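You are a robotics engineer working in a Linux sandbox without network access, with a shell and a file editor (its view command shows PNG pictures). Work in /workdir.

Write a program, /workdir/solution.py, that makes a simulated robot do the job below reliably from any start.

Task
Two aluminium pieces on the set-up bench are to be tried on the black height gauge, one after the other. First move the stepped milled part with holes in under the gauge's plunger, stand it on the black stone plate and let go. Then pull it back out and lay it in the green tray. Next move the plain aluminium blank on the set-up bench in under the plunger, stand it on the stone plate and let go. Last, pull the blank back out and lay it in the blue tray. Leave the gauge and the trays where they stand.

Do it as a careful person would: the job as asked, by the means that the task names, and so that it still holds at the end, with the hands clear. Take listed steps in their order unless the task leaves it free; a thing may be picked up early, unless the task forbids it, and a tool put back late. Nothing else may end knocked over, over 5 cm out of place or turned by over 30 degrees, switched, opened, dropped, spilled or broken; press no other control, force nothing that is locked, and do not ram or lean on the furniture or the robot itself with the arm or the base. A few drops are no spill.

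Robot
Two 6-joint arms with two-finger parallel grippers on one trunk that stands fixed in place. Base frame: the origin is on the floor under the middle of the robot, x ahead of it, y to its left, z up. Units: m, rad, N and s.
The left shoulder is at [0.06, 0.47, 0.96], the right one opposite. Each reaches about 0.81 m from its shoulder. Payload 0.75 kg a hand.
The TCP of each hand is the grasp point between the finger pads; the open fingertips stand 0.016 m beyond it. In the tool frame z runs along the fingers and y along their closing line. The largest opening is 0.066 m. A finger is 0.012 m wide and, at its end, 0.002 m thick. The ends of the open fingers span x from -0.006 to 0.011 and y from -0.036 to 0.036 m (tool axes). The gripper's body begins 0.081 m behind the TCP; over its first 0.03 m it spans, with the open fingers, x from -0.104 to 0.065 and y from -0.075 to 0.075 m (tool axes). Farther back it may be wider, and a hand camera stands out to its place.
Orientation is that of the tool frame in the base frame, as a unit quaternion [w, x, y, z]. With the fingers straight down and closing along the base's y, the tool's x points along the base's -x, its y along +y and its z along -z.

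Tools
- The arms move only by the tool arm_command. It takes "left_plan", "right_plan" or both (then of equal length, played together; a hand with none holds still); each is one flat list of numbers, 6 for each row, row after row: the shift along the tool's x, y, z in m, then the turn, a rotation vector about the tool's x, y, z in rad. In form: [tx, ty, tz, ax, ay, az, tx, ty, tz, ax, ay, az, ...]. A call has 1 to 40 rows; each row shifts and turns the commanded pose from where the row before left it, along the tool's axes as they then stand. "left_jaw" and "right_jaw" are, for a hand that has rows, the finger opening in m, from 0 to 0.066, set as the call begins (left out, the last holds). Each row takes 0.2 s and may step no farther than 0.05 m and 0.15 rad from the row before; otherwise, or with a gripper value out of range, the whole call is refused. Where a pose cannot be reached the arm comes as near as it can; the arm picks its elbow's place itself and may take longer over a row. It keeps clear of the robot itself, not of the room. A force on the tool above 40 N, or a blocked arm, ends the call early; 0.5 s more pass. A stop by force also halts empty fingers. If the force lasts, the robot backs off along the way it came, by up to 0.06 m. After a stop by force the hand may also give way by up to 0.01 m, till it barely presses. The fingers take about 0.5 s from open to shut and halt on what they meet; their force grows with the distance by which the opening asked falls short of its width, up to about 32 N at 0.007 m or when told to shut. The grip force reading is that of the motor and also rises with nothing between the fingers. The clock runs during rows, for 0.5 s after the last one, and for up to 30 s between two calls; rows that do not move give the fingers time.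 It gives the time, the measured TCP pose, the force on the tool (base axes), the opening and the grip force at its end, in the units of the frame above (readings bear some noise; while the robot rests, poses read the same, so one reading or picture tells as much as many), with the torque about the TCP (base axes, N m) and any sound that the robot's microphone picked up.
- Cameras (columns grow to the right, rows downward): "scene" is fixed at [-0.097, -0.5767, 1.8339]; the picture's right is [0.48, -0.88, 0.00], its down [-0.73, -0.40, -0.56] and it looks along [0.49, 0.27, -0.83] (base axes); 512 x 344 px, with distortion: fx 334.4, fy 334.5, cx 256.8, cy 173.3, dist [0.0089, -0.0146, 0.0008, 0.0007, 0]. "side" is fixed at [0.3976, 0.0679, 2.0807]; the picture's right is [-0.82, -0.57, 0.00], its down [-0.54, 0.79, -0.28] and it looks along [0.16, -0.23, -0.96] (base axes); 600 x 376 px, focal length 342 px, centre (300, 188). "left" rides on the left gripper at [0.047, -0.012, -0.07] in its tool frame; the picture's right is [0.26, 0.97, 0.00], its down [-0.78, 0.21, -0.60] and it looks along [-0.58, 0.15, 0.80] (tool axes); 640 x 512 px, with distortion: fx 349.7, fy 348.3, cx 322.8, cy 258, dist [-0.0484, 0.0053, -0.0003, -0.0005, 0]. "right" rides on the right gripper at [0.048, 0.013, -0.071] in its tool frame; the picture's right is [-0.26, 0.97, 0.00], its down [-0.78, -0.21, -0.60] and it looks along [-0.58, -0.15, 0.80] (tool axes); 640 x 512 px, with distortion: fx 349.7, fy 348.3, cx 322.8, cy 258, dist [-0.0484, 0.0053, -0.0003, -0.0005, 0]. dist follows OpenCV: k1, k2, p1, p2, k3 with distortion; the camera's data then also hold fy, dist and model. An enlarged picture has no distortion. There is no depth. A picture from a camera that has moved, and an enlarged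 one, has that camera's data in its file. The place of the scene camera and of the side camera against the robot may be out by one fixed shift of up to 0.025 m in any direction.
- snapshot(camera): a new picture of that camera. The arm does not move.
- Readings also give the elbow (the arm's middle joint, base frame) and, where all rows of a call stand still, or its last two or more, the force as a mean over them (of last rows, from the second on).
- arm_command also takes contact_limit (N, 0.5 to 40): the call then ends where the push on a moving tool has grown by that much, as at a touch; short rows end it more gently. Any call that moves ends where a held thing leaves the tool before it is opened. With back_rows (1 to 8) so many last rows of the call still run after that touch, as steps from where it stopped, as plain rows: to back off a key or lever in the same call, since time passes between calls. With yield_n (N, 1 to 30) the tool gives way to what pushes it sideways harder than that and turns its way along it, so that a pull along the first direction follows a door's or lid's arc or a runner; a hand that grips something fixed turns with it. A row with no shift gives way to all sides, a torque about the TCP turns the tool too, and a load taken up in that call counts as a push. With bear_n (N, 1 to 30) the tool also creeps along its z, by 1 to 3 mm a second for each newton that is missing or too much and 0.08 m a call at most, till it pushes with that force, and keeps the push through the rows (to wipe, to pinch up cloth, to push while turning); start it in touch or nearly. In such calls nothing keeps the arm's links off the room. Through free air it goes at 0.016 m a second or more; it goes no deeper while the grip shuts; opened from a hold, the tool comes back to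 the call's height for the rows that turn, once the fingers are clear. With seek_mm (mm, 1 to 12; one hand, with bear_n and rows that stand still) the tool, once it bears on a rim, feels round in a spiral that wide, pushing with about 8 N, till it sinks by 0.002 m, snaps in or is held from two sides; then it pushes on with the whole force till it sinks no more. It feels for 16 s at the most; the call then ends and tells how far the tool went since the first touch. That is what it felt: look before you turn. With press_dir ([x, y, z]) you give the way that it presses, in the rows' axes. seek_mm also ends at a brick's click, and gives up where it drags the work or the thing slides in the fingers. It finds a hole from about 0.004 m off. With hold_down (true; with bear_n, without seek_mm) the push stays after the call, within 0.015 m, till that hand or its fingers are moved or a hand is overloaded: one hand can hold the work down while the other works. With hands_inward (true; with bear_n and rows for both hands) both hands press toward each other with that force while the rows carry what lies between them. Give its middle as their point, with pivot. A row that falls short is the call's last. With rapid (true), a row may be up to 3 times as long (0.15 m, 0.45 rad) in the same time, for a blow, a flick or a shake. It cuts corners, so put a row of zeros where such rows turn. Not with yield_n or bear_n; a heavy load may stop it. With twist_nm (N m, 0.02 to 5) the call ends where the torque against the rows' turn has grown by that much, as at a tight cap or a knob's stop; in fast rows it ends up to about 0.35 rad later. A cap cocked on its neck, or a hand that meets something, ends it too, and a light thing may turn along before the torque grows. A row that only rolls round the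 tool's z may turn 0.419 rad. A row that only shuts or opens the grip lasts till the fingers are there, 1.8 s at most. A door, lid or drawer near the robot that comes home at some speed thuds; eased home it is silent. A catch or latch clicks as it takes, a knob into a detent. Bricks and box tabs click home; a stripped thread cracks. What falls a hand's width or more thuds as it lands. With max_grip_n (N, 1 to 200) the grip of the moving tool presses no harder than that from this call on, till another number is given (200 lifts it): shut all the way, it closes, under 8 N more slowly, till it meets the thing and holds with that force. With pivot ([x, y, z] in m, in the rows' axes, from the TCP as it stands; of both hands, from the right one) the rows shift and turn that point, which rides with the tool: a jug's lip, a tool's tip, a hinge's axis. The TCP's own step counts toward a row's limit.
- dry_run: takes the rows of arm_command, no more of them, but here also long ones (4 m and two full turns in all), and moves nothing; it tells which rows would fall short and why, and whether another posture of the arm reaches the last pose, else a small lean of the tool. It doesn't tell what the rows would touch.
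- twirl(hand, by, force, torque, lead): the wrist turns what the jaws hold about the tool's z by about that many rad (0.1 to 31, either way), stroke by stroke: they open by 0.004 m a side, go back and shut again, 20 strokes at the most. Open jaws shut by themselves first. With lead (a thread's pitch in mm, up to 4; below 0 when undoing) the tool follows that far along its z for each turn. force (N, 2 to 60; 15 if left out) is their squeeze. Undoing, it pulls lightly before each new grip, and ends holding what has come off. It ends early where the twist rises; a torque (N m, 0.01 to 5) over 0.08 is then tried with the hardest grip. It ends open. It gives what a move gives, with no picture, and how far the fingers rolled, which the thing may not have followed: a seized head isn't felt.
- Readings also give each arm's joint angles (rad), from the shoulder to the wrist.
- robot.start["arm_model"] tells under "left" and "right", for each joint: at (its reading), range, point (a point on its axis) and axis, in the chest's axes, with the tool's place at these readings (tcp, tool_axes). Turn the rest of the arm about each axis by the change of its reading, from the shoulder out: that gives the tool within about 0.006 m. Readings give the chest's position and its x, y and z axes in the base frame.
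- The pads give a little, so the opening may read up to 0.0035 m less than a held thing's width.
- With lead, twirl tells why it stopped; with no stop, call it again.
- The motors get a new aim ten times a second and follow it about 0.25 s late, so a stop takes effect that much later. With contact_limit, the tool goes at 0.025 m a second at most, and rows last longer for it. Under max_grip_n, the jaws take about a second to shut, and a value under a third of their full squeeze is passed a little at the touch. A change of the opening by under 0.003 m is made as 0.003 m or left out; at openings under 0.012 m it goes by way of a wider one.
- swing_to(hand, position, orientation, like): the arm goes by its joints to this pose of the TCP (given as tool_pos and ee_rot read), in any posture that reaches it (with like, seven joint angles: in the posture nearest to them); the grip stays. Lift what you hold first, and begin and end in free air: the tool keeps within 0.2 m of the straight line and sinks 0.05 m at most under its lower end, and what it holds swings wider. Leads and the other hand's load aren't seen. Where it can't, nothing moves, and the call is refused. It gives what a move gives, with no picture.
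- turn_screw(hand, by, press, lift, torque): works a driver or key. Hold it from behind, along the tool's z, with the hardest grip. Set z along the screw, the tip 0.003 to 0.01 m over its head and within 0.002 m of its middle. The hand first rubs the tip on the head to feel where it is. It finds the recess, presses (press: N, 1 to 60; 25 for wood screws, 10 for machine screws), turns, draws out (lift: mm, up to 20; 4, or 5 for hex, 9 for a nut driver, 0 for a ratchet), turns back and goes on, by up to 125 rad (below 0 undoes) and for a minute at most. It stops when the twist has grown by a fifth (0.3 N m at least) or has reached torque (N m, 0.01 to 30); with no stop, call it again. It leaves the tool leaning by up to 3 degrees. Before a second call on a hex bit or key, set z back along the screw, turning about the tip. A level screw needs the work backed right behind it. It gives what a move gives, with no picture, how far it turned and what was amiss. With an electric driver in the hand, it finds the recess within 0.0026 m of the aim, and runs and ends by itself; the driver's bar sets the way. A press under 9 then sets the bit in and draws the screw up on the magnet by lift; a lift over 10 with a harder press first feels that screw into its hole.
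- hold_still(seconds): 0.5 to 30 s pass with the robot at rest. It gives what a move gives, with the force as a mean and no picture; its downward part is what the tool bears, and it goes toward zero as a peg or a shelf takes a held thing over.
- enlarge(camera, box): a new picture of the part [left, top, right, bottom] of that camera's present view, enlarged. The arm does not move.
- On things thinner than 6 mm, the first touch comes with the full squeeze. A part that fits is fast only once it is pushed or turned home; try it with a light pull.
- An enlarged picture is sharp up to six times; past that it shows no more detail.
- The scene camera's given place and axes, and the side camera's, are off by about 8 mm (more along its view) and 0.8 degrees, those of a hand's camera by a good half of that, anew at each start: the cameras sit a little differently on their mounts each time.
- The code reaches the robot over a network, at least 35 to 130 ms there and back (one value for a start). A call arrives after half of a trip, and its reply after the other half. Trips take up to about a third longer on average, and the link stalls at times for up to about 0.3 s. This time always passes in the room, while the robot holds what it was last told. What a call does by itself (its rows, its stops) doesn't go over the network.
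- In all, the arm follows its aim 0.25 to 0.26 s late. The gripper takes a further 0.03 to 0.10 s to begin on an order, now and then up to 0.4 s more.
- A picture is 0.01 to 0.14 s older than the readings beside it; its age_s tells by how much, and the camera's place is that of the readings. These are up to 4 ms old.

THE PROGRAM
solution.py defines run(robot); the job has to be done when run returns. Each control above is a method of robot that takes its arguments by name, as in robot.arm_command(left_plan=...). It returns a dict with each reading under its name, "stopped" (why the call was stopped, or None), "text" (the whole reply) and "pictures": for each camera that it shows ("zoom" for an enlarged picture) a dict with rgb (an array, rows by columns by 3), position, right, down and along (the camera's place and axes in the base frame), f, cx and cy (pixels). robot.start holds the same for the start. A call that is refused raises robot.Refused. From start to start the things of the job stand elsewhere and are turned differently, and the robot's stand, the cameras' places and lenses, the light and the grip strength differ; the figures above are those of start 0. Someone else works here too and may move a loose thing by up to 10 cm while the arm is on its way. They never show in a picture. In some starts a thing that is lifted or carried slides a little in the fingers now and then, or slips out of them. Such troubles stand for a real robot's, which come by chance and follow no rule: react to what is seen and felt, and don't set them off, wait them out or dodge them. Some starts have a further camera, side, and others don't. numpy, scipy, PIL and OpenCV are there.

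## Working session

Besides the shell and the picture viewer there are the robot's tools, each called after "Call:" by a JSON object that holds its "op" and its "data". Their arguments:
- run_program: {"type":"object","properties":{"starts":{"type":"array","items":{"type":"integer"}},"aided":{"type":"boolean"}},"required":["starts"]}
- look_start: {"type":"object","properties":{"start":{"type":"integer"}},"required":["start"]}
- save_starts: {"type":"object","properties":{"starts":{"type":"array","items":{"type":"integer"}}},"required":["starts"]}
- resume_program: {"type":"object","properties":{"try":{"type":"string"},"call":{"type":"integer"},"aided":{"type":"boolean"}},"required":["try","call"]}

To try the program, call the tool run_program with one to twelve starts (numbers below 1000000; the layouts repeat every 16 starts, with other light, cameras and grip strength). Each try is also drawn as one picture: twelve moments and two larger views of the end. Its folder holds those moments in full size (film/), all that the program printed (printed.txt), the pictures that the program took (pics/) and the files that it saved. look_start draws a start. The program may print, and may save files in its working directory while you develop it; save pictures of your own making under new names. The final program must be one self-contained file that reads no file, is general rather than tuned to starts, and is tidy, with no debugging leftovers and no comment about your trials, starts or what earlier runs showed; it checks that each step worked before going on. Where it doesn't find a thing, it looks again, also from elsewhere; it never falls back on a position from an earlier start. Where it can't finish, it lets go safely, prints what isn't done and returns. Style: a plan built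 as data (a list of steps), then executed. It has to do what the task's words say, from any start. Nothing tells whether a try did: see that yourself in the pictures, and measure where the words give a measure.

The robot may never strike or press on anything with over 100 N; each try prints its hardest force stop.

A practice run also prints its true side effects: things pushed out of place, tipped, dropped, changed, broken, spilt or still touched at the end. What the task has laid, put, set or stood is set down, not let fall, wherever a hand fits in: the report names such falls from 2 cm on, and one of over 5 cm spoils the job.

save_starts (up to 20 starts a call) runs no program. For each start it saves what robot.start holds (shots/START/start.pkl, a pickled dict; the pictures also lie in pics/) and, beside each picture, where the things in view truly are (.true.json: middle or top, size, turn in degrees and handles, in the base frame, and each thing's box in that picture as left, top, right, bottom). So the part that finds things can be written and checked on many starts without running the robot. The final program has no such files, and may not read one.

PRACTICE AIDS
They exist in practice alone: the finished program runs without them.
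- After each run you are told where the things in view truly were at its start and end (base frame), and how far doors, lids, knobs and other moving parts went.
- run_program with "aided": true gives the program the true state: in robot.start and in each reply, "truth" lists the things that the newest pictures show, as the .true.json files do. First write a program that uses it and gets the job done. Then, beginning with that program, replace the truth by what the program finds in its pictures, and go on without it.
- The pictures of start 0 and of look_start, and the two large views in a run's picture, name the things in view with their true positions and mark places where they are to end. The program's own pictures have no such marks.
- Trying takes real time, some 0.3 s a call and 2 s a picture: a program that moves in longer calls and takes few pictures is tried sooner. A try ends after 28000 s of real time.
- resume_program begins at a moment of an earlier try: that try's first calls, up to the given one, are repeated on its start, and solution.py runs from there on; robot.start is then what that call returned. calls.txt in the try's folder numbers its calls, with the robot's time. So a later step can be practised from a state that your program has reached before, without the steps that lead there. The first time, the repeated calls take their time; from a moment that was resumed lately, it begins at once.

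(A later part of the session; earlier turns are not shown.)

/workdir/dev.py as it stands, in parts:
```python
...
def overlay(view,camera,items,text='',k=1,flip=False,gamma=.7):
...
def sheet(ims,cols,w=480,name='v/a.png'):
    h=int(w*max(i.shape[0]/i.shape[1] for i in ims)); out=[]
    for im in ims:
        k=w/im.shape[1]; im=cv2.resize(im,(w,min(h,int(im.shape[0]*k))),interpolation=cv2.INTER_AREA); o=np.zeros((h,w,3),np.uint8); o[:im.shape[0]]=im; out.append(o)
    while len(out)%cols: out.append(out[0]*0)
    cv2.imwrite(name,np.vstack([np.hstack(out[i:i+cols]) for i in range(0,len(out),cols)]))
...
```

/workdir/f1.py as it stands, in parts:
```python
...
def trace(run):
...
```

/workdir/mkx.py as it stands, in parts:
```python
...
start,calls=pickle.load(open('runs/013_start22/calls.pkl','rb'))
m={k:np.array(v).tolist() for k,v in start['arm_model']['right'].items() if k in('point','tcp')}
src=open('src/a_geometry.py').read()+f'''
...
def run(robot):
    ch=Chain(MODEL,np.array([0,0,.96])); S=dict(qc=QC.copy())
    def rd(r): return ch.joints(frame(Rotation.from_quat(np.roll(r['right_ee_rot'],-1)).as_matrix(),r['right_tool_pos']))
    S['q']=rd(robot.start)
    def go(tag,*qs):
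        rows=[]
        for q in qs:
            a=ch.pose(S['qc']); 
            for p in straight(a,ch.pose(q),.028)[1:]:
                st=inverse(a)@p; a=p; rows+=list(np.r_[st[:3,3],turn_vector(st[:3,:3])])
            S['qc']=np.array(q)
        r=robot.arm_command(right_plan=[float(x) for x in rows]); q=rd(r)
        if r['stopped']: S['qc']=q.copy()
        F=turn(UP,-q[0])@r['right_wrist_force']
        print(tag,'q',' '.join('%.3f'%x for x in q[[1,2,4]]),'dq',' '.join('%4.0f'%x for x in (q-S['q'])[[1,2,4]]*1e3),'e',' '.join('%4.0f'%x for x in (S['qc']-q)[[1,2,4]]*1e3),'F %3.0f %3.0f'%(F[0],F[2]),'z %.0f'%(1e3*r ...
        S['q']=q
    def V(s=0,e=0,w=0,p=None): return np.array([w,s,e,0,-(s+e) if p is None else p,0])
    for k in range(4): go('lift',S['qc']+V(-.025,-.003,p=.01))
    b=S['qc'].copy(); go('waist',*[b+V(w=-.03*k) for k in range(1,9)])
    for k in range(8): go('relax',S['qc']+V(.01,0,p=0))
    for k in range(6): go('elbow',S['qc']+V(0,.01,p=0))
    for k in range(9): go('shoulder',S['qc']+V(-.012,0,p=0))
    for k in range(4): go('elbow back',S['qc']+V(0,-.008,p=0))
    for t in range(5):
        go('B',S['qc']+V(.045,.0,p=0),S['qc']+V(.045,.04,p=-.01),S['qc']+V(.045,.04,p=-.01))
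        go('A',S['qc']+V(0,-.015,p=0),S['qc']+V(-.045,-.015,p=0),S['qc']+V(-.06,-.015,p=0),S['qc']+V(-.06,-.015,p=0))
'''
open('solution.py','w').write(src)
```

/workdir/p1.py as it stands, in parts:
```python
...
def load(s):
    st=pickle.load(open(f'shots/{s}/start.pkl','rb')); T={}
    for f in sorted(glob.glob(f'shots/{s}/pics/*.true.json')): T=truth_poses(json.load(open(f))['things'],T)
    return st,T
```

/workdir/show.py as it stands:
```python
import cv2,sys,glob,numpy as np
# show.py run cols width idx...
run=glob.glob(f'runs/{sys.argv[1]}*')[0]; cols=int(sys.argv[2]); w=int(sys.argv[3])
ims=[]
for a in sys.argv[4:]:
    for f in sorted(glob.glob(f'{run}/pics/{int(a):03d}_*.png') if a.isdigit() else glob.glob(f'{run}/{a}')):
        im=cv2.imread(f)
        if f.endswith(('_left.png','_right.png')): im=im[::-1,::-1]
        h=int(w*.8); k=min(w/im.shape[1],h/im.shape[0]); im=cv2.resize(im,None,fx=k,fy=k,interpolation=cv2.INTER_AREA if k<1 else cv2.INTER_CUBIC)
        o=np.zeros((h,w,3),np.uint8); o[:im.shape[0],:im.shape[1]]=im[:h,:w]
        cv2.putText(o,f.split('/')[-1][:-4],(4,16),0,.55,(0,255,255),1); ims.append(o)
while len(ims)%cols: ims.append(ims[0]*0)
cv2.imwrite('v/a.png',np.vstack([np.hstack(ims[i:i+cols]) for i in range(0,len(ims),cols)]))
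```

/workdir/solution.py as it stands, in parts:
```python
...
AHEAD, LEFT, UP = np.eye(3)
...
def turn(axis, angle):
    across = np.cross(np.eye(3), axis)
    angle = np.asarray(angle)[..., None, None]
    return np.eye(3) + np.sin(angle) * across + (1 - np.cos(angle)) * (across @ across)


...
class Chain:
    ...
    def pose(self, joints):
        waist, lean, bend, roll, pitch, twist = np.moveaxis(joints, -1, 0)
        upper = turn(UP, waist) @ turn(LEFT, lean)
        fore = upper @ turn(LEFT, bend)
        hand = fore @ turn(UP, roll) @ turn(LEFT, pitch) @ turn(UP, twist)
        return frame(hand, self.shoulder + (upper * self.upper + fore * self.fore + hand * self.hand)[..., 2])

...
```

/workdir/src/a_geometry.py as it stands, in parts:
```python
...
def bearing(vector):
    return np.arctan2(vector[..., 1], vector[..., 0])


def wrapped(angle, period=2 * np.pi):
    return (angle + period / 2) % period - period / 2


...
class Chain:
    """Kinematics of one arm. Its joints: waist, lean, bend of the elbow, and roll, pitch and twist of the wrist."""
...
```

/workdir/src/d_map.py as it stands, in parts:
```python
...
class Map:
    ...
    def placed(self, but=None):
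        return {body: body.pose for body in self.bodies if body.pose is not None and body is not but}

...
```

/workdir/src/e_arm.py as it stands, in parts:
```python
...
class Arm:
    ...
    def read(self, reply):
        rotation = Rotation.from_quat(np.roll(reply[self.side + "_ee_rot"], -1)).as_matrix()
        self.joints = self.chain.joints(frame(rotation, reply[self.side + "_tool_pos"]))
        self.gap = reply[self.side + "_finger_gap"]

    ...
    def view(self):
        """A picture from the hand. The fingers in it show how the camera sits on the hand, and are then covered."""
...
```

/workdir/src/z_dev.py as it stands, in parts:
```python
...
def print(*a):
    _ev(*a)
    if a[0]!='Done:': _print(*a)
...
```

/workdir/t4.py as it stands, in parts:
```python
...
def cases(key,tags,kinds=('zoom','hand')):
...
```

Call:
{"op": "resume_program", "data": {"try": "013_start22", "call": 315}}

```text
start 22: the program ran to its end; ended at 1035 s after 42 calls; force stops 3, the hardest at 40 N; side effects: blank is still touched; picture: runs/014_start22/film.png
truly, at the start (base frame, m): milled part middle [0.66, -0.198, 0.873], turned 180.0 degrees; gauge plate top [0.67, 0.077, 0.89], turned -90.0 degrees; green parts tray top [0.647, 0.454, 0.854], turned 175.0 degrees; aluminium blank middle [0.606, -0.421, 0.87], turned 2.0 degrees; blue blank tray top [0.69, -0.148, 0.854], turned -90.0 degrees; vise clamp switch middle [0.008, -0.591, 1.19], turned to -45.0 degrees (shut -45.0, open 45.0); gauge plunger middle [0.67, 0.077, 1.081], slid to -0.0 (shut 0.0, open 0.07); main switch middle [0.008, -0.591, 1.285], turned to 45.0 degrees (shut -45.0, open 45.0); gauge data button middle [0.67, 0.059, 1.044], slid to -0.0 (shut 0.0, open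 0.002); height gauge middle [0.67, 0.112, 0.995], turned -90.0 degrees
truly, at the end (base frame, m): milled part middle [0.652, 0.455, 0.873], turned 129.0 degrees; gauge plate top [0.668, 0.077, 0.89], turned -90.0 degrees; green parts tray top [0.647, 0.454, 0.854], turned 175.0 degrees; aluminium blank middle [0.713, -0.115, 0.874], turned -51.0 degrees; blue blank tray top [0.683, -0.153, 0.854], turned -91.0 degrees; blue blank tray middle [0.683, -0.153, 0.861], turned -91.0 degrees; gauge data button middle [0.668, 0.06, 1.044], slid to -0.0 (shut 0.0, open 0.002); height gauge middle [0.668, 0.112, 0.995], turned -90.0 degrees; gauge plunger middle [0.668, 0.077, 1.081], slid to -0.0 (shut 0.0, open 0.07); bench vise right jaw middle [0.897, -0.32, 0.995], slid to 0.0 (shut 0.0, open 0.006); bench vise left jaw middle [0.962, -0.32, 0.995], slid to 0.0 (shut 0.0, open 0.006); green parts tray middle [0.647, 0.454, 0.861], turned 175.0 degrees; bench vise lever middle [0.884, -0.489, 0.911], turned to 35.0 degrees (shut -35.0, open 35.0); parts scale tare button middle [1.114, -0.033, 0.869], slid to -0.0 (shut 0.0, open 0.002); brass block middle [1.14, -0.163, 0.862], turned -90.0 degrees
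truly, parts that move: vise clamp switch turns from -45 (shut) to 45 (open) degrees: -45 at the start, -45 to -45 on the way, -45 at the end; gauge plunger slides from 0 (shut) to 70 (open) mm: -0 at the start, -0 to 40.1 on the way, -0 at the end; main switch turns from -45 (shut) to 45 (open) degrees: 45 at the start, 45 to 45 on the way, 45 at the end; gauge data button slides from 0 (shut) to 2 (open) mm: -0 at the start, -0 to -0 on the way, -0 at the end; bench vise right jaw slides from 0 (shut) to 6 (open) mm: 0 at the start, 0 to 0 on the way, 0 at the end; bench vise left jaw slides from 0 (shut) to 6 (open) mm: 0 at the start, 0 to 0 on the way, 0 at the end; bench vise lever turns from -35 (shut) to 35 (open) degrees: 35 at the start, 35 to 35 on the way, 35 at the end; parts scale tare button slides from 0 (shut) to 2 (open) mm: -0 at the start, -0 to -0 on the way, -0 at the end
 1.317 0.377 0.575 dq    6  -11    6 e   25  -19    8 F -24   3 z 876 
relax q 1.331 0.353 0.580 dq   13  -24    6 e   22    5    2 F -31   6 z 875 
relax q 1.332 0.352 0.578 dq    1   -0   -2 e   31    6    4 F -24   8 z 875 
elbow q 1.332 0.352 0.578 dq   -0   -1   -0 e   31   16    5 F -25   9 z 875 
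elbow q 1.322 0.376 0.558 dq  -10   24  -20 e   41    2   25 F  24  13 z 875 
elbow q 1.324 0.370 0.566 dq    2   -6    9 e   39   18   17 F   1  11 z 875 
elbow q 1.319 0.380 0.562 dq   -5    9   -4 e   44   18   21 F  13  12 z 875 
elbow q 1.313 0.392 0.555 dq   -6   12   -7 e   50   16   28 F  28  14 z 875 
elbow q 1.311 0.394 0.557 dq   -2    2    2 e   52   24   26 F   5  15 z 875 
shoulder q 1.308 0.397 0.559 dq   -3    3    2 e   42   21   24 F  11  14 z 875 
shoulder q 1.303 0.407 0.560 dq   -6   10    1 e   36   11   23 F  31  13 z 875 
shoulder q 1.304 0.403 0.567 dq    1   -4    7 e   23   15   16 F  27  10 z 875 
shoulder q 1.304 0.402 0.567 dq    0   -1    0 e   11   16   16 F  19   5 z 875 
shoulder q 1.299 0.413 0.564 dq   -6   11   -3 e    4    5   19 F  11   2 z 875 
shoulder q 1.297 0.414 0.569 dq   -2    1    5 e   -6    4   14 F  25  -0 z 875 
shoulder q 1.300 0.404 0.581 dq    3  -10   12 e  -21   14    1 F   0  -1 z 875 
shoulder q 1.293 0.418 0.577 dq   -7   14   -4 e  -26    0    5 F  36  -1 z 875 
shoulder q 1.290 0.423 0.576 dq   -3    5   -2 e    0    0    0 F  19   2 z 875 STOP
elbow back q 1.293 0.416 0.580 dq    3   -7    4 e   -3   -1   -4 F -17  -0 z 875 
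elbow back q 1.291 0.419 0.578 dq   -2    3   -2 e   -2  -12   -2 F   5   0 z 875 
elbow back q 1.295 0.410 0.583 dq    4   -9    5 e   -6  -11   -7 F -25   0 z 875 
elbow back q 1.297 0.404 0.583 dq    1   -6    0 e   -7  -13   -7 F -29   0 z 877 
B q 1.284 0.446 0.538 dq  -13   42  -44 e   51  -15   27 F  23  13 z 875 
A q 1.287 0.435 0.553 dq    3  -11   15 e  -13  -19   12 F  26   1 z 874 
B q 1.281 0.452 0.528 dq   -6   17  -25 e   38    3   28 F  23  14 z 875 
A q 1.289 0.421 0.577 dq    8  -31   49 e  -29   20  -22 F  -1   1 z 876 
B q 1.282 0.442 0.553 dq   -7   20  -24 e   22   39   -7 F  23  12 z 875 
A q 1.267 0.471 0.541 dq  -15   29  -12 e  -23   -5    4 F  40  -0 z 875 
B q 1.253 0.504 0.511 dq  -15   33  -30 e   37    2   24 F  -7   8 z 875 
A q 1.254 0.496 0.528 dq    2   -8   17 e  -25   -5    7 F  -5  -2 z 875 
B q 1.236 0.536 0.496 dq  -18   40  -32 e   38   -5   30 F  31  10 z 875 
A q 1.241 0.522 0.518 dq    4  -14   22 e  -26   -6    7 F  20  -2 z 875
```

```bash
cd /workdir; head -14 runs/014_start22/printed.txt
```

```text
lift q 1.287 0.365 0.544 dq   -2    4    1 e  -30  -31   19 F   9  -4 z 908 
lift q 1.285 0.362 0.560 dq   -2   -3   16 e  -53  -31   12 F  15  -8 z 908 
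lift q 1.287 0.355 0.574 dq    2   -7   14 e  -80  -27    9 F   9 -14 z 908 
lift q 1.283 0.358 0.583 dq   -4    3    9 e    0    0    0 F   3   1 z 908 STOP
waist q 1.293 0.341 0.599 dq   10  -18   16 e  -10   18  -16 F -23  -2 z 906 
relax q 1.299 0.346 0.592 dq    6    6   -7 e   -6   12   -9 F -23  -0 z 900 
relax q 1.299 0.358 0.587 dq   -0   12   -5 e    4    0   -4 F   6   1 z 896 
relax q 1.310 0.362 0.582 dq   11    4   -5 e    3   -4    1 F -11  -1 z 886 
relax q 1.308 0.380 0.573 dq   -2   18   -9 e   15  -22   10 F  -8   0 z 881 
relax q 1.311 0.387 0.569 dq    3    7   -4 e   21  -29   14 F   0   3 z 876 
relax q 1.317 0.377 0.575 dq    6  -11    6 e   25  -19    8 F -24   3 z 876 
relax q 1.331 0.353 0.580 dq   13  -24    6 e   22    5    2 F -31   6 z 875 
relax q 1.332 0.352 0.578 dq    1   -0   -2 e   31    6    4 F -24   8 z 875 
elbow q 1.332 0.352 0.578 dq   -0   -1   -0 e   31   16    5 F -25   9 z 875 
```

```bash
cd /workdir; python3 - <<'E'
s=open('mkx.py').read()
i=s.index("    for k in range(4): go('lift'")
s=s[:i]+'''    def sw(tag,q1):
        P=ch.pose(q1); t0=S.get('t',0)
        try: r=robot.swing_to(hand='right',position=P[:3,3].tolist(),orientation=np.roll(Rotation.from_matrix(P[:3,:3]).as_quat(),1).tolist())
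        except robot.Refused as x: print(tag,'refused',x); return
        q=rd(r); S['qc']=q.copy() if r['stopped'] else np.array(q1); F=turn(UP,-q[0])@r['right_wrist_force']; S['t']=r['t']
        print(tag,'q',' '.join('%.3f'%x for x in q[[1,2,4]]),'dq',' '.join('%4.0f'%x for x in (q-S['q'])[[1,2,4]]*1e3),'e',' '.join('%4.0f'%x for x in (S['qc']-q)[[1,2,4]]*1e3),'F %3.0f %3.0f'%(F[0],F[2]),'z %.0f'%(1e3*r['right_tool_pos'][2]),'dt %.1f'%(r['t']-t0),r['stopped'] or '')
        S['q']=q
    sw('lift',S['q']+V(-.11,-.06,p=.05))
    sw('lift',S['qc']+V(-.02,-.0,p=.02))
    b=S['qc'].copy()
    for k in range(2):
        sw('back',b+V(-.17,.34,p=-.13))
        sw('out',b+V(.05,0,p=0))
'''+"'''\nopen('solution.py','w').write(src)\n"
open('mkx.py','w').write(s)
E
python3 mkx.py; cat > f3.py <<'E'
from f1 import *
for run in sorted(glob.glob('runs/013*')):
  for s in('right','left'):
    D=[d for d in trace(run) if d['s']==s and not d['stop']]
    for lo,hi in((.25,.45),(.45,.6),(.6,.75),(.75,.9),(.9,1.1)):
        for name,sg in(('retr',1),('ext',-1)):
            v=[(np.linalg.norm(d['F']),d['gap']) for d in D if lo<d['q'][2]<=hi and sg*d['dq'][2]>.04 and sg*d['dq'][1]<-.02]
            if v: print(run[-2:],s[0],lo,hi,name,' '.join('%.0f%s'%(f,'B' if .047<g<.052 else 'm' if g<.06 else '') for f,g in v))
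E
python3 f3.py
```

```text
17 r 0.6 0.75 ext 26
17 r 0.9 1.1 retr 27m 26m
17 r 0.9 1.1 ext 20 20 6m
17 l 0.6 0.75 ext 23
17 l 0.75 0.9 retr 26
17 l 0.75 0.9 ext 16
17 l 0.9 1.1 retr 28
17 l 0.9 1.1 ext 20 22
22 r 0.25 0.45 retr 33B
22 r 0.25 0.45 ext 31 34m 12m 26 25m 37B 22B 23 25 22 32 32 28 33
22 r 0.45 0.6 retr 36 26 27B
22 r 0.45 0.6 ext 31 31 29m 29 16B 19 30
22 r 0.6 0.75 retr 32m 31 24 20 18 23 17 28B 33 31 32 29 33
22 r 0.6 0.75 ext 29 25 28 19m 23 16 26 24 21 13 5 28 27 26 26 22
22 r 0.75 0.9 retr 25 25 26
22 r 0.75 0.9 ext 23 25 19 20 17 27B 27 16 26 23 25 24 25 23
22 r 0.9 1.1 retr 25 22 17 22 28B 18 23 26 22 27 4 26
22 r 0.9 1.1 ext 20 22B 19 20
22 l 0.6 0.75 ext 24 24 24
22 l 0.75 0.9 retr 25 13
22 l 0.75 0.9 ext 23 4
22 l 0.9 1.1 retr 21m 25
22 l 0.9 1.1 ext 22 23 23 22 21 16 16 21 20 21 21 20
24 r 0.45 0.6 ext 30m 30 13 30 29
24 r 0.6 0.75 ext 24 20m 28 28 28 28
24 r 0.75 0.9 retr 23 29m 27
24 r 0.75 0.9 ext 21 25 24
24 r 0.9 1.1 retr 23
24 r 0.9 1.1 ext 21
24 l 0.75 0.9 ext 22 19 20 19 22
24 l 0.9 1.1 retr 24 23 17 23 23
24 l 0.9 1.1 ext 20 15 21 23 20 19 18 20 20 22 19 20 18 19 21
```

Call:
{"op": "resume_program", "data": {"try": "013_start22", "call": 315}}

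```text
start 22: the program ran to its end; ended at 999 s after 6 calls; force stops 1, the hardest at 40 N; side effects: blank is still touched; picture: runs/015_start22/film.png
truly, at the start (base frame, m): milled part middle [0.66, -0.198, 0.873], turned 180.0 degrees; gauge plate top [0.67, 0.077, 0.89], turned -90.0 degrees; green parts tray top [0.647, 0.454, 0.854], turned 175.0 degrees; aluminium blank middle [0.606, -0.421, 0.87], turned 2.0 degrees; blue blank tray top [0.69, -0.148, 0.854], turned -90.0 degrees; vise clamp switch middle [0.008, -0.591, 1.19], turned to -45.0 degrees (shut -45.0, open 45.0); gauge plunger middle [0.67, 0.077, 1.081], slid to -0.0 (shut 0.0, open 0.07); main switch middle [0.008, -0.591, 1.285], turned to 45.0 degrees (shut -45.0, open 45.0); gauge data button middle [0.67, 0.059, 1.044], slid to -0.0 (shut 0.0, open 0.002); height gauge middle [0.67, 0.112, 0.995], turned -90.0 degrees
truly, at the end (base frame, m): milled part middle [0.652, 0.455, 0.873], turned 129.0 degrees; gauge plate top [0.668, 0.077, 0.89], turned -90.0 degrees; green parts tray top [0.647, 0.454, 0.854], turned 175.0 degrees; aluminium blank middle [0.621, 0.044, 0.91], turned -36.0 degrees; blue blank tray top [0.691, -0.149, 0.854], turned -90.0 degrees; height gauge middle [0.668, 0.112, 0.995], turned -90.0 degrees; gauge data button middle [0.668, 0.06, 1.044], slid to -0.0 (shut 0.0, open 0.002); gauge plunger middle [0.668, 0.077, 1.081], slid to -0.0 (shut 0.0, open 0.07); blue blank tray middle [0.691, -0.149, 0.861], turned -90.0 degrees; green parts tray middle [0.647, 0.454, 0.861], turned 175.0 degrees; chip brush middle [0.95, 0.327, 0.858], turned -176.0 degrees
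truly, parts that move: vise clamp switch turns from -45 (shut) to 45 (open) degrees: -45 at the start, -45 to -45 on the way, -45 at the end; gauge plunger slides from 0 (shut) to 70 (open) mm: -0 at the start, -0 to -0 on the way, -0 at the end; main switch turns from -45 (shut) to 45 (open) degrees: 45 at the start, 45 to 45 on the way, 45 at the end; gauge data button slides from 0 (shut) to 2 (open) mm: -0 at the start, -0 to -0 on the way, -0 at the end
lift q 1.296 0.326 0.597 dq    8  -35   53 e    0    0    0 F   9   1 z 911 dt 993.4 stopped (right hand): the force on the tool passed its limit at 40 N (the readings are from after the stop); the commanded pose is now the measured one
lift q 1.298 0.322 0.614 dq    2   -4   17 e  -22    4    3 F   2   1 z 908 dt 0.8 
back q 1.103 0.658 0.480 dq -195  335 -134 e    3    8    7 F  24  11 z 921 dt 1.2 
out q 1.309 0.334 0.607 dq  206 -324  127 e   17   -8   10 F -13  10 z 896 dt 1.1 
back q 1.108 0.654 0.481 dq -201  319 -126 e   -2   13    6 F  27  10 z 919 dt 1.2 
out q 1.315 0.326 0.619 dq  207 -327  138 e   11   -0   -2 F -16  10 z 893 dt 1.2
```

View /workdir/start0/pics/000_side.png

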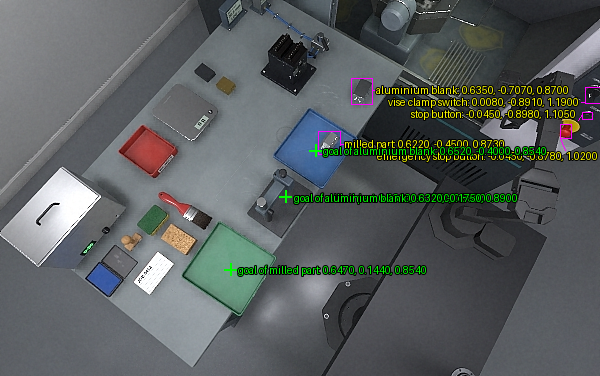

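```bash
cd /workdir; cat p1.py p2.py; python3 - <<'E'
import json
for t in json.load(open('shots/0/pics/000_side.true.json')):
    if any(k in t['name'] for k in('gauge plate','milled','blank','tray','bench')) and 'vise' not in t['name']: print(t)
E
python3 show.py 013_start22 3 500 $(ls runs/013_start22/pics/*_right.png | sed 's/.*\///;s/_.*//' | sed -n '11,13p;22,24p'); ls runs/013_start22/pics/*_right.png | sed 's/.*\///;s/_.*//' | tr '\n' ' '
```

```text
exec(open('dev.py').read())
class R:
    def __init__(s,st): s.start=st
def load(s):
    st=pickle.load(open(f'shots/{s}/start.pkl','rb')); T={}
    for f in sorted(glob.glob(f'shots/{s}/pics/*.true.json')): T=truth_poses(json.load(open(f))['things'],T)
    return st,T
exec(open('p1.py').read())
# kinematic mock: checks planning only
rng=np.random.default_rng(0); OUT=[]
def follow(self,route,pace,learn=True):
    route=np.vstack([self.joints,route]); P=self.pose_at(np.linspace(route[:-1],route[1:],8)).reshape(-1,4,4)
    if all(b.pose is not None for b in J.map.bodies):
        ob=[b for b in J.obstacles(self) if not isinstance(b,Piece)]
        c=clearance(self.points,P,ob).min(); J.low=min(J.low,c)
        if self.held and isinstance(self.held.body,Piece): self.gap=self.held.width
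    if not((route[1:]>Arm.LOW-.1)&(route[1:]<Arm.HIGH+.1)).all(): OUT.append(f'LIMIT{route[-1].round(2)}')
    self.joints=route[-1]
def jaw(self,o,f=200): self.gap=o or (self.held.width if self.held else 0)
Arm.follow=follow; Arm.jaw=jaw; Arm.anchor=lambda s:None; Arm.view=lambda s:type('V',(),{})()
Map.sight=lambda s,v,b,r:True
def find(self,b,p=None): b.pose=T[b.name.split()[0]]; self.map.loosen(b,ANYWHERE)
Job.find=find
_take=Job.take
def take(self,piece,arms,goals,lifting):
    m=_take(self,piece,arms,goals,lifting)
    if m:
        dip=lambda P: np.degrees(np.arcsin(-P[2,2])); g=m.goal[:3,3]; ref=min([self.gauge,self.things['green tray'],self.things['blue tray']],key=lambda b:np.linalg.norm(b.place-g)); pad=(m.hold@PAD)[:3,3]
        OUT.append(f"{'C' if lifting else 'S'}{m.arm.side[0]} c{m.cost:.0f} d{dip(m.hold):.0f}/{dip(m.end):.0f} h{np.degrees(wrapped(bearing(m.hold[:,2]),np.pi)):.0f} b{np.hypot(*pad[:2])*1e3:.0f} ({(g-ref.place)[0]*1e3:.0f},{(g-ref.place)[1]*1e3:.0f};{np.degrees(wrapped(bearing(m.goal[:,0]),np.pi)):.0f})")
    else: OUT.append('-')
    return m
Job.take=take
_sd=Job.set_down
def sd(self,arm):
    p=arm.held.body; _sd(self,arm); p.pose=slid(p.pose,rng.normal(size=3)*[.002,.002,.04]); OUT[-1]+=f' m{self.low*1e3:.0f}'; self.low=1
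Job.set_down=sd
_lp=Job.lift_plunger
def lp(self):
    _lp(self); P=self.left.pose; OUT.append(f"P z{self.left.held.hold[2,3]:.2f} h{np.degrees(bearing(P[:,2])):.0f} d{np.degrees(np.arcsin(-P[2,2])):.0f} m{self.low*1e3:.0f}"); self.low=1
Job.lift_plunger=lp
_n=Job.nudge
def nudge(self,p):
    arm=self.right; push=plan_push(arm,p,self.obstacles(arm,p)); _n(self,p); OUT.append('NUDGE')
    a=push[0][:3,3]; d=push[1][:3,3]-a; p.pose=p.pose@upright(d*.25,np.sign(np.cross(a,d)[2])*.5)
Job.nudge=nudge
_i=Job.__init__
def init(self,r):
    global J; _i(self,r); J=self; self.low=1
Job.__init__=init
_p=print
def print(*a):
    if a[0]!='Done:': OUT.append(' '.join(map(str,a))[:70])
if __name__=='__main__':
  for s in map(int,sys.argv[1:]):
    st,T=load(s); OUT.clear(); t=time.time(); run(R(st)); _p(s,f'[{time.time()-t:.0f}s]',' | '.join(OUT))
000 018 020 023 027 050 055 083 108 113 139 164 169 194 252 257 284 301 305 331 333 338 355 357 359 363 375 377 382 396 398 402 414 416 420 435 437 441 Traceback (most recent call last):
  File "<stdin>", line 3, in <module>
  File "<stdin>", line 3, in <genexpr>
TypeError: string indices must be integers, not 'str'
```

View /workdir/v/a.png

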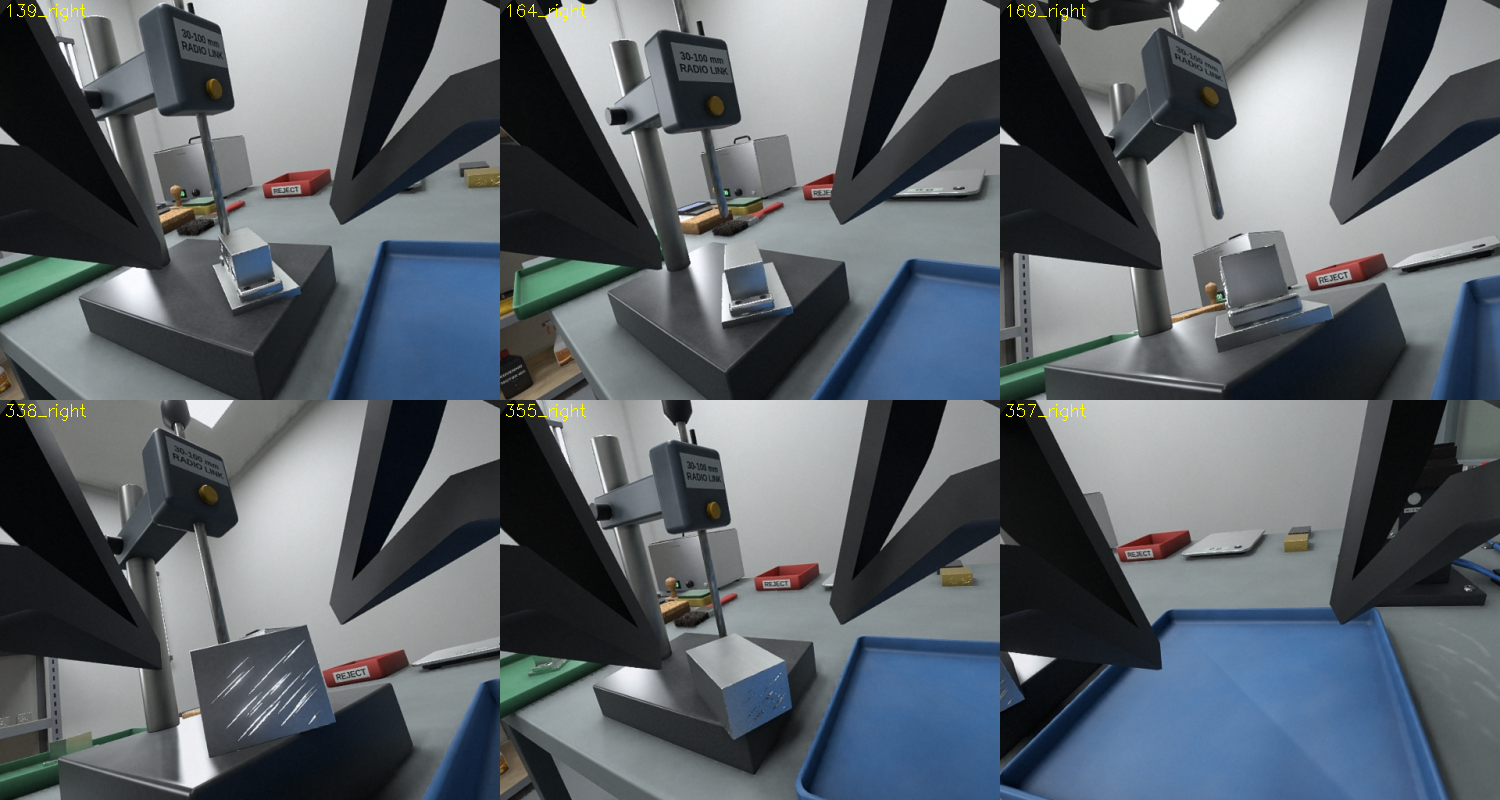

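```bash
cd /workdir; cat > replay.py <<'E'
# replay.py RUN call...   -> overlays of the sights made at these call numbers ; also dumps cases to RUN/cases.pkl
import sys,glob,pickle,copy
RUN=glob.glob(f'runs/{sys.argv[1]}*')[0]; WANT=[int(a) for a in sys.argv[2:]]
exec(open('dev.py').read()); 
exec(compile(open(RUN+'/solution.py').read(),'sol','exec'))
class Replay:
    class Refused(Exception): pass
    def __init__(s): s.start,s.calls=pickle.load(open(RUN+'/calls.pkl','rb')); s.i=0
    def __getattr__(s,n):
        def call(**k):
            if s.i>=len(s.calls) or (WANT and s.i>=max(WANT)): raise SystemExit
            m,kk,r=s.calls[s.i]; s.i+=1
            if m!=n: _print('diverged at',s.i,m,n); raise SystemExit
            return r
        return call
IMS=[]; _s2=Map.sight
def s3(M,view,body,radius):
    ok=_s2(M,view,body,radius)
    if len(_CALLS) in WANT:
        cam=_FITS[-1].camera if ok else view.pose
        IMS.append(overlay(view,cam,_FITS[-1].placed if ok else M.placed(),f'{len(_CALLS)} {body.name} '+(f'{_FITS[-1].quality[body]:.2f}' if ok else 'FAIL'),k=2,flip=True))
    return ok
Map.sight=s3
_ji=Job.__init__
def ji(s,r):
    global J; _ji(s,r); J=s
Job.__init__=ji
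R=Replay()
try: run(R)
except SystemExit: pass
if IMS: sheet(IMS,min(3,len(IMS)) if len(IMS)!=4 else 2,600 if len(IMS) in(3,5,6) else 800)
E
time python3 replay.py 013_start24 31 34 37 58
```

```text
real	0m28.282s
user	0m32.753s
sys	0m0.276s
```

View /workdir/v/a.png

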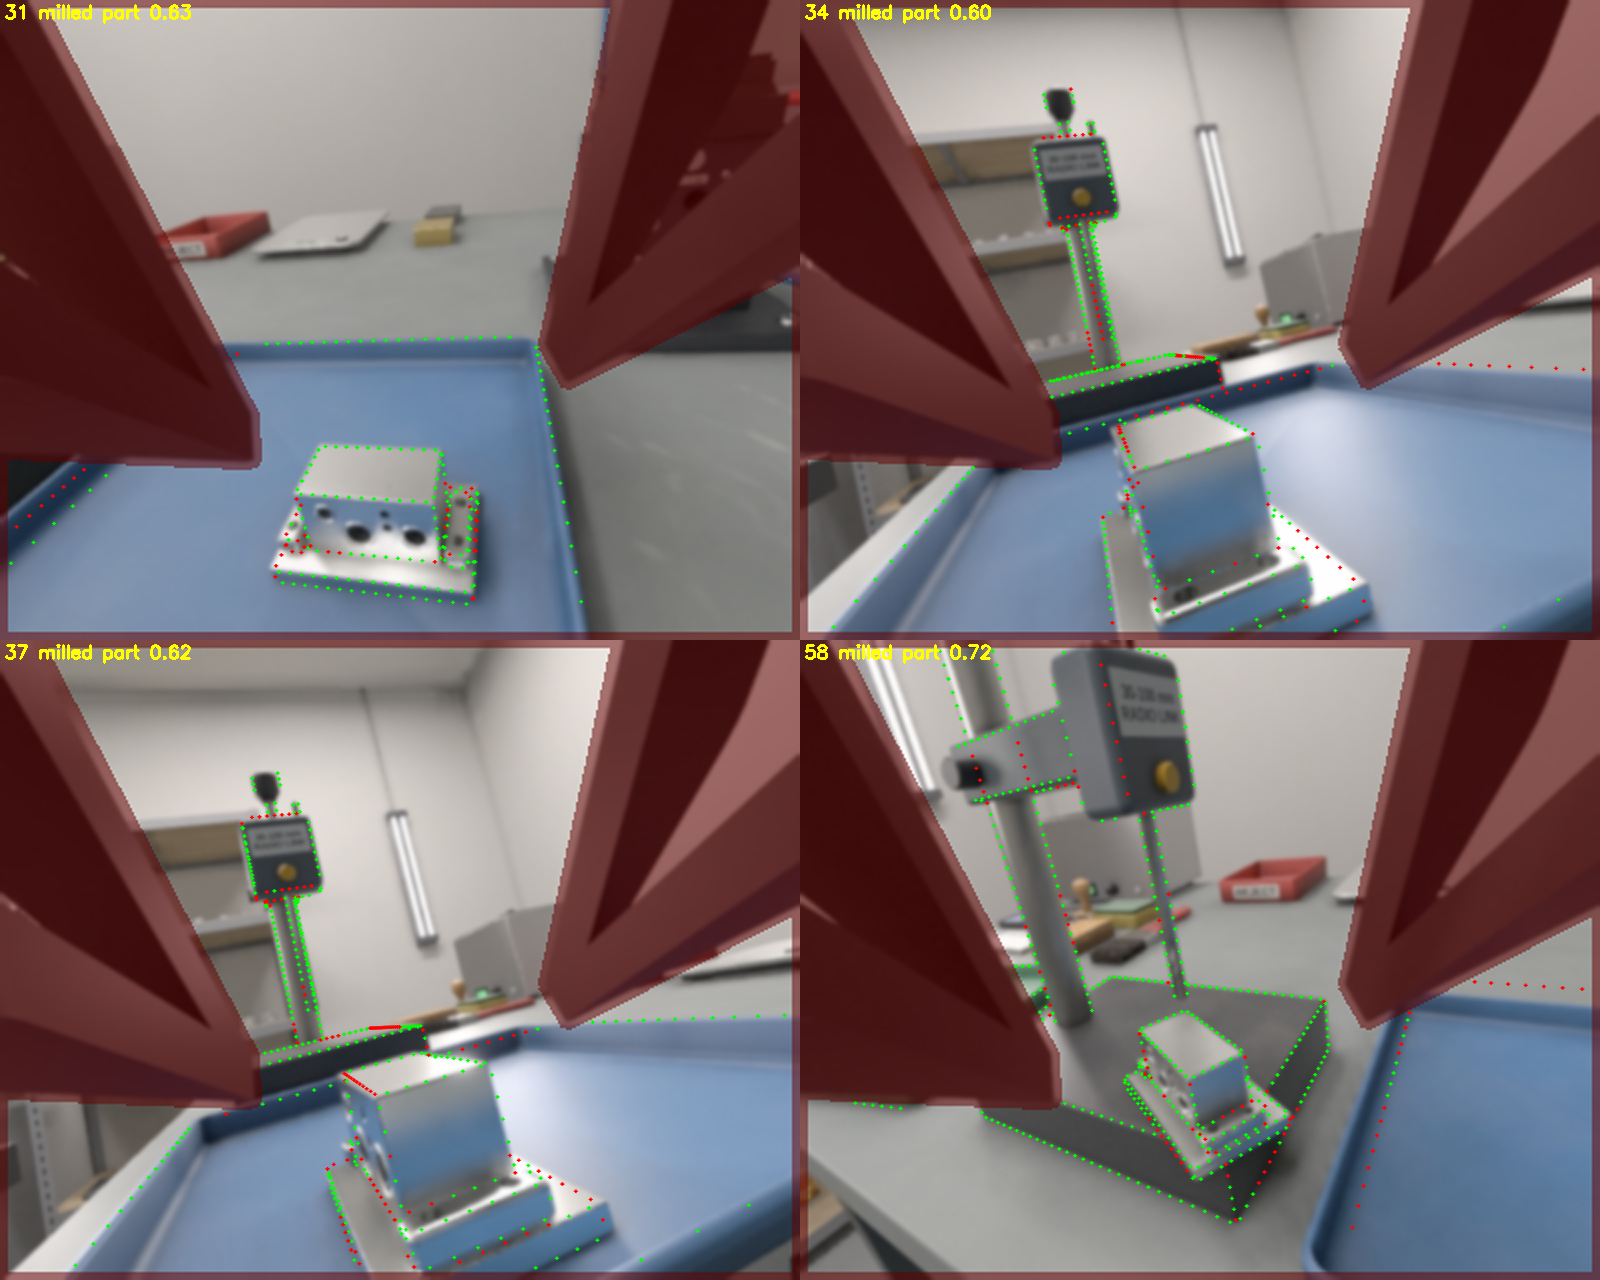

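```bash
cd /workdir; python3 - <<'E'
import json
for t in json.load(open('shots/0/pics/000_side.true.json'))['things']:
    if any(k in t['name'] for k in('gauge plate','milled','blank','tray','bench')) and 'vise' not in t['name']: print(t)
E
python3 - <<'E'
exec(open('/workdir/p1.py').read().replace("open('dev.py')","open('dev.py')"))
for s in range(16):
    st,T=load(s); print(s,*[f"{k} {T[k][0,3]:.2f},{T[k][1,3]:.2f};{np.degrees(wrapped(bearing(T[k][:,0]),np.pi)):.0f}" for k in('gauge','blue','green','milled','blank') if k in T], 'side' in st['pictures'])
c=Chain(st['arm_model']['right'],np.zeros(3)); print(c.upper,c.fore,c.hand)
E
```

```text
{'name': 'milled part', 'centre': [0.622, -0.45, 0.873], 'size': [0.05, 0.08, 0.038], 'yaw': -180.0, 'tilt': 0, 'foot_top_z': [0.854, 0.892], 'box': [318, 131, 340, 154]}
{'name': 'gauge plate', 'top': [0.632, -0.175, 0.89], 'size': [0.09, 0.11], 'yaw': -90.0}
{'name': 'green parts tray', 'top': [0.647, 0.144, 0.854], 'size': [0.234, 0.214], 'yaw': -177.0}
{'name': 'aluminium blank', 'centre': [0.635, -0.707, 0.87], 'size': [0.05, 0.08, 0.04], 'yaw': 8.0, 'tilt': 0, 'foot_top_z': [0.85, 0.89], 'box': [351, 78, 372, 104]}
{'name': 'blue blank tray', 'top': [0.652, -0.4, 0.854], 'size': [0.234, 0.214], 'yaw': -90.0}
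0 gauge 0.63,-0.17;0 blue 0.65,-0.40;-90 green 0.65,0.14;3 milled 0.62,-0.45;-90 blank 0.64,-0.71;-82 True
1 gauge 0.62,-0.07;0 blue 0.64,-0.29;-90 green 0.60,0.27;84 milled 0.61,-0.34;90 blank 0.55,-0.51;-52 True
2 gauge 0.62,0.01;0 blue 0.64,-0.22;-90 green 0.59,0.43;-89 milled 0.61,-0.27;90 blank 0.59,-0.42;-15 True
3 gauge 0.62,0.03;0 blue 0.64,-0.19;-90 green 0.61,0.35;-5 milled 0.61,-0.24;-90 blank 0.56,-0.43;-5 True
4 gauge 0.62,0.01;0 blue 0.64,-0.22;-90 green 0.60,0.41;12 milled 0.61,-0.27;90 blank 0.58,-0.51;13 True
5 gauge 0.57,-0.03;0 blue 0.59,-0.25;-90 green 0.60,0.26;-88 milled 0.56,-0.30;90 blank 0.60,-0.45;-55 True
6 gauge 0.67,0.08;0 blue 0.69,-0.15;-90 green 0.65,0.45;-5 milled 0.66,-0.20;90 blank 0.61,-0.42;-88 True
7 gauge 0.64,0.12;0 blue 0.66,-0.10;-90 green 0.66,0.42;-90 milled 0.63,-0.15;90 blank 0.68,-0.33;-69 True
8 gauge 0.65,0.07;0 blue 0.67,-0.15;-90 green 0.64,0.42;-76 milled 0.64,-0.20;-90 blank 0.64,-0.46;-24 True
9 gauge 0.65,0.07;0 blue 0.67,-0.15;-90 green 0.61,0.41;81 milled 0.64,-0.20;90 blank 0.67,-0.46;-37 True
10 gauge 0.62,-0.01;0 blue 0.64,-0.23;-90 green 0.64,0.28;-90 milled 0.61,-0.28;-90 blank 0.59,-0.48;-53 True
11 gauge 0.58,-0.03;0 blue 0.60,-0.25;-90 green 0.60,0.27;-90 milled 0.57,-0.30;90 blank 0.62,-0.47;80 True
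12 gauge 0.59,0.07;0 blue 0.61,-0.15;-90 green 0.61,0.38;86 milled 0.58,-0.20;-90 blank 0.57,-0.44;-89 True
13 gauge 0.62,-0.04;0 blue 0.64,-0.26;-90 green 0.61,0.32;-17 milled 0.61,-0.31;90 blank 0.66,-0.47;77 True
14 gauge 0.62,0.02;0 blue 0.64,-0.21;-90 green 0.61,0.39;5 milled 0.61,-0.26;-90 blank 0.61,-0.48;6 True
15 gauge 0.62,-0.03;0 blue 0.64,-0.26;-90 green 0.62,0.33;-83 milled 0.61,-0.31;-90 blank 0.73,-0.43;-17 True
0.30584489533095044 0.30002538225956815 0.19972468550482184
```

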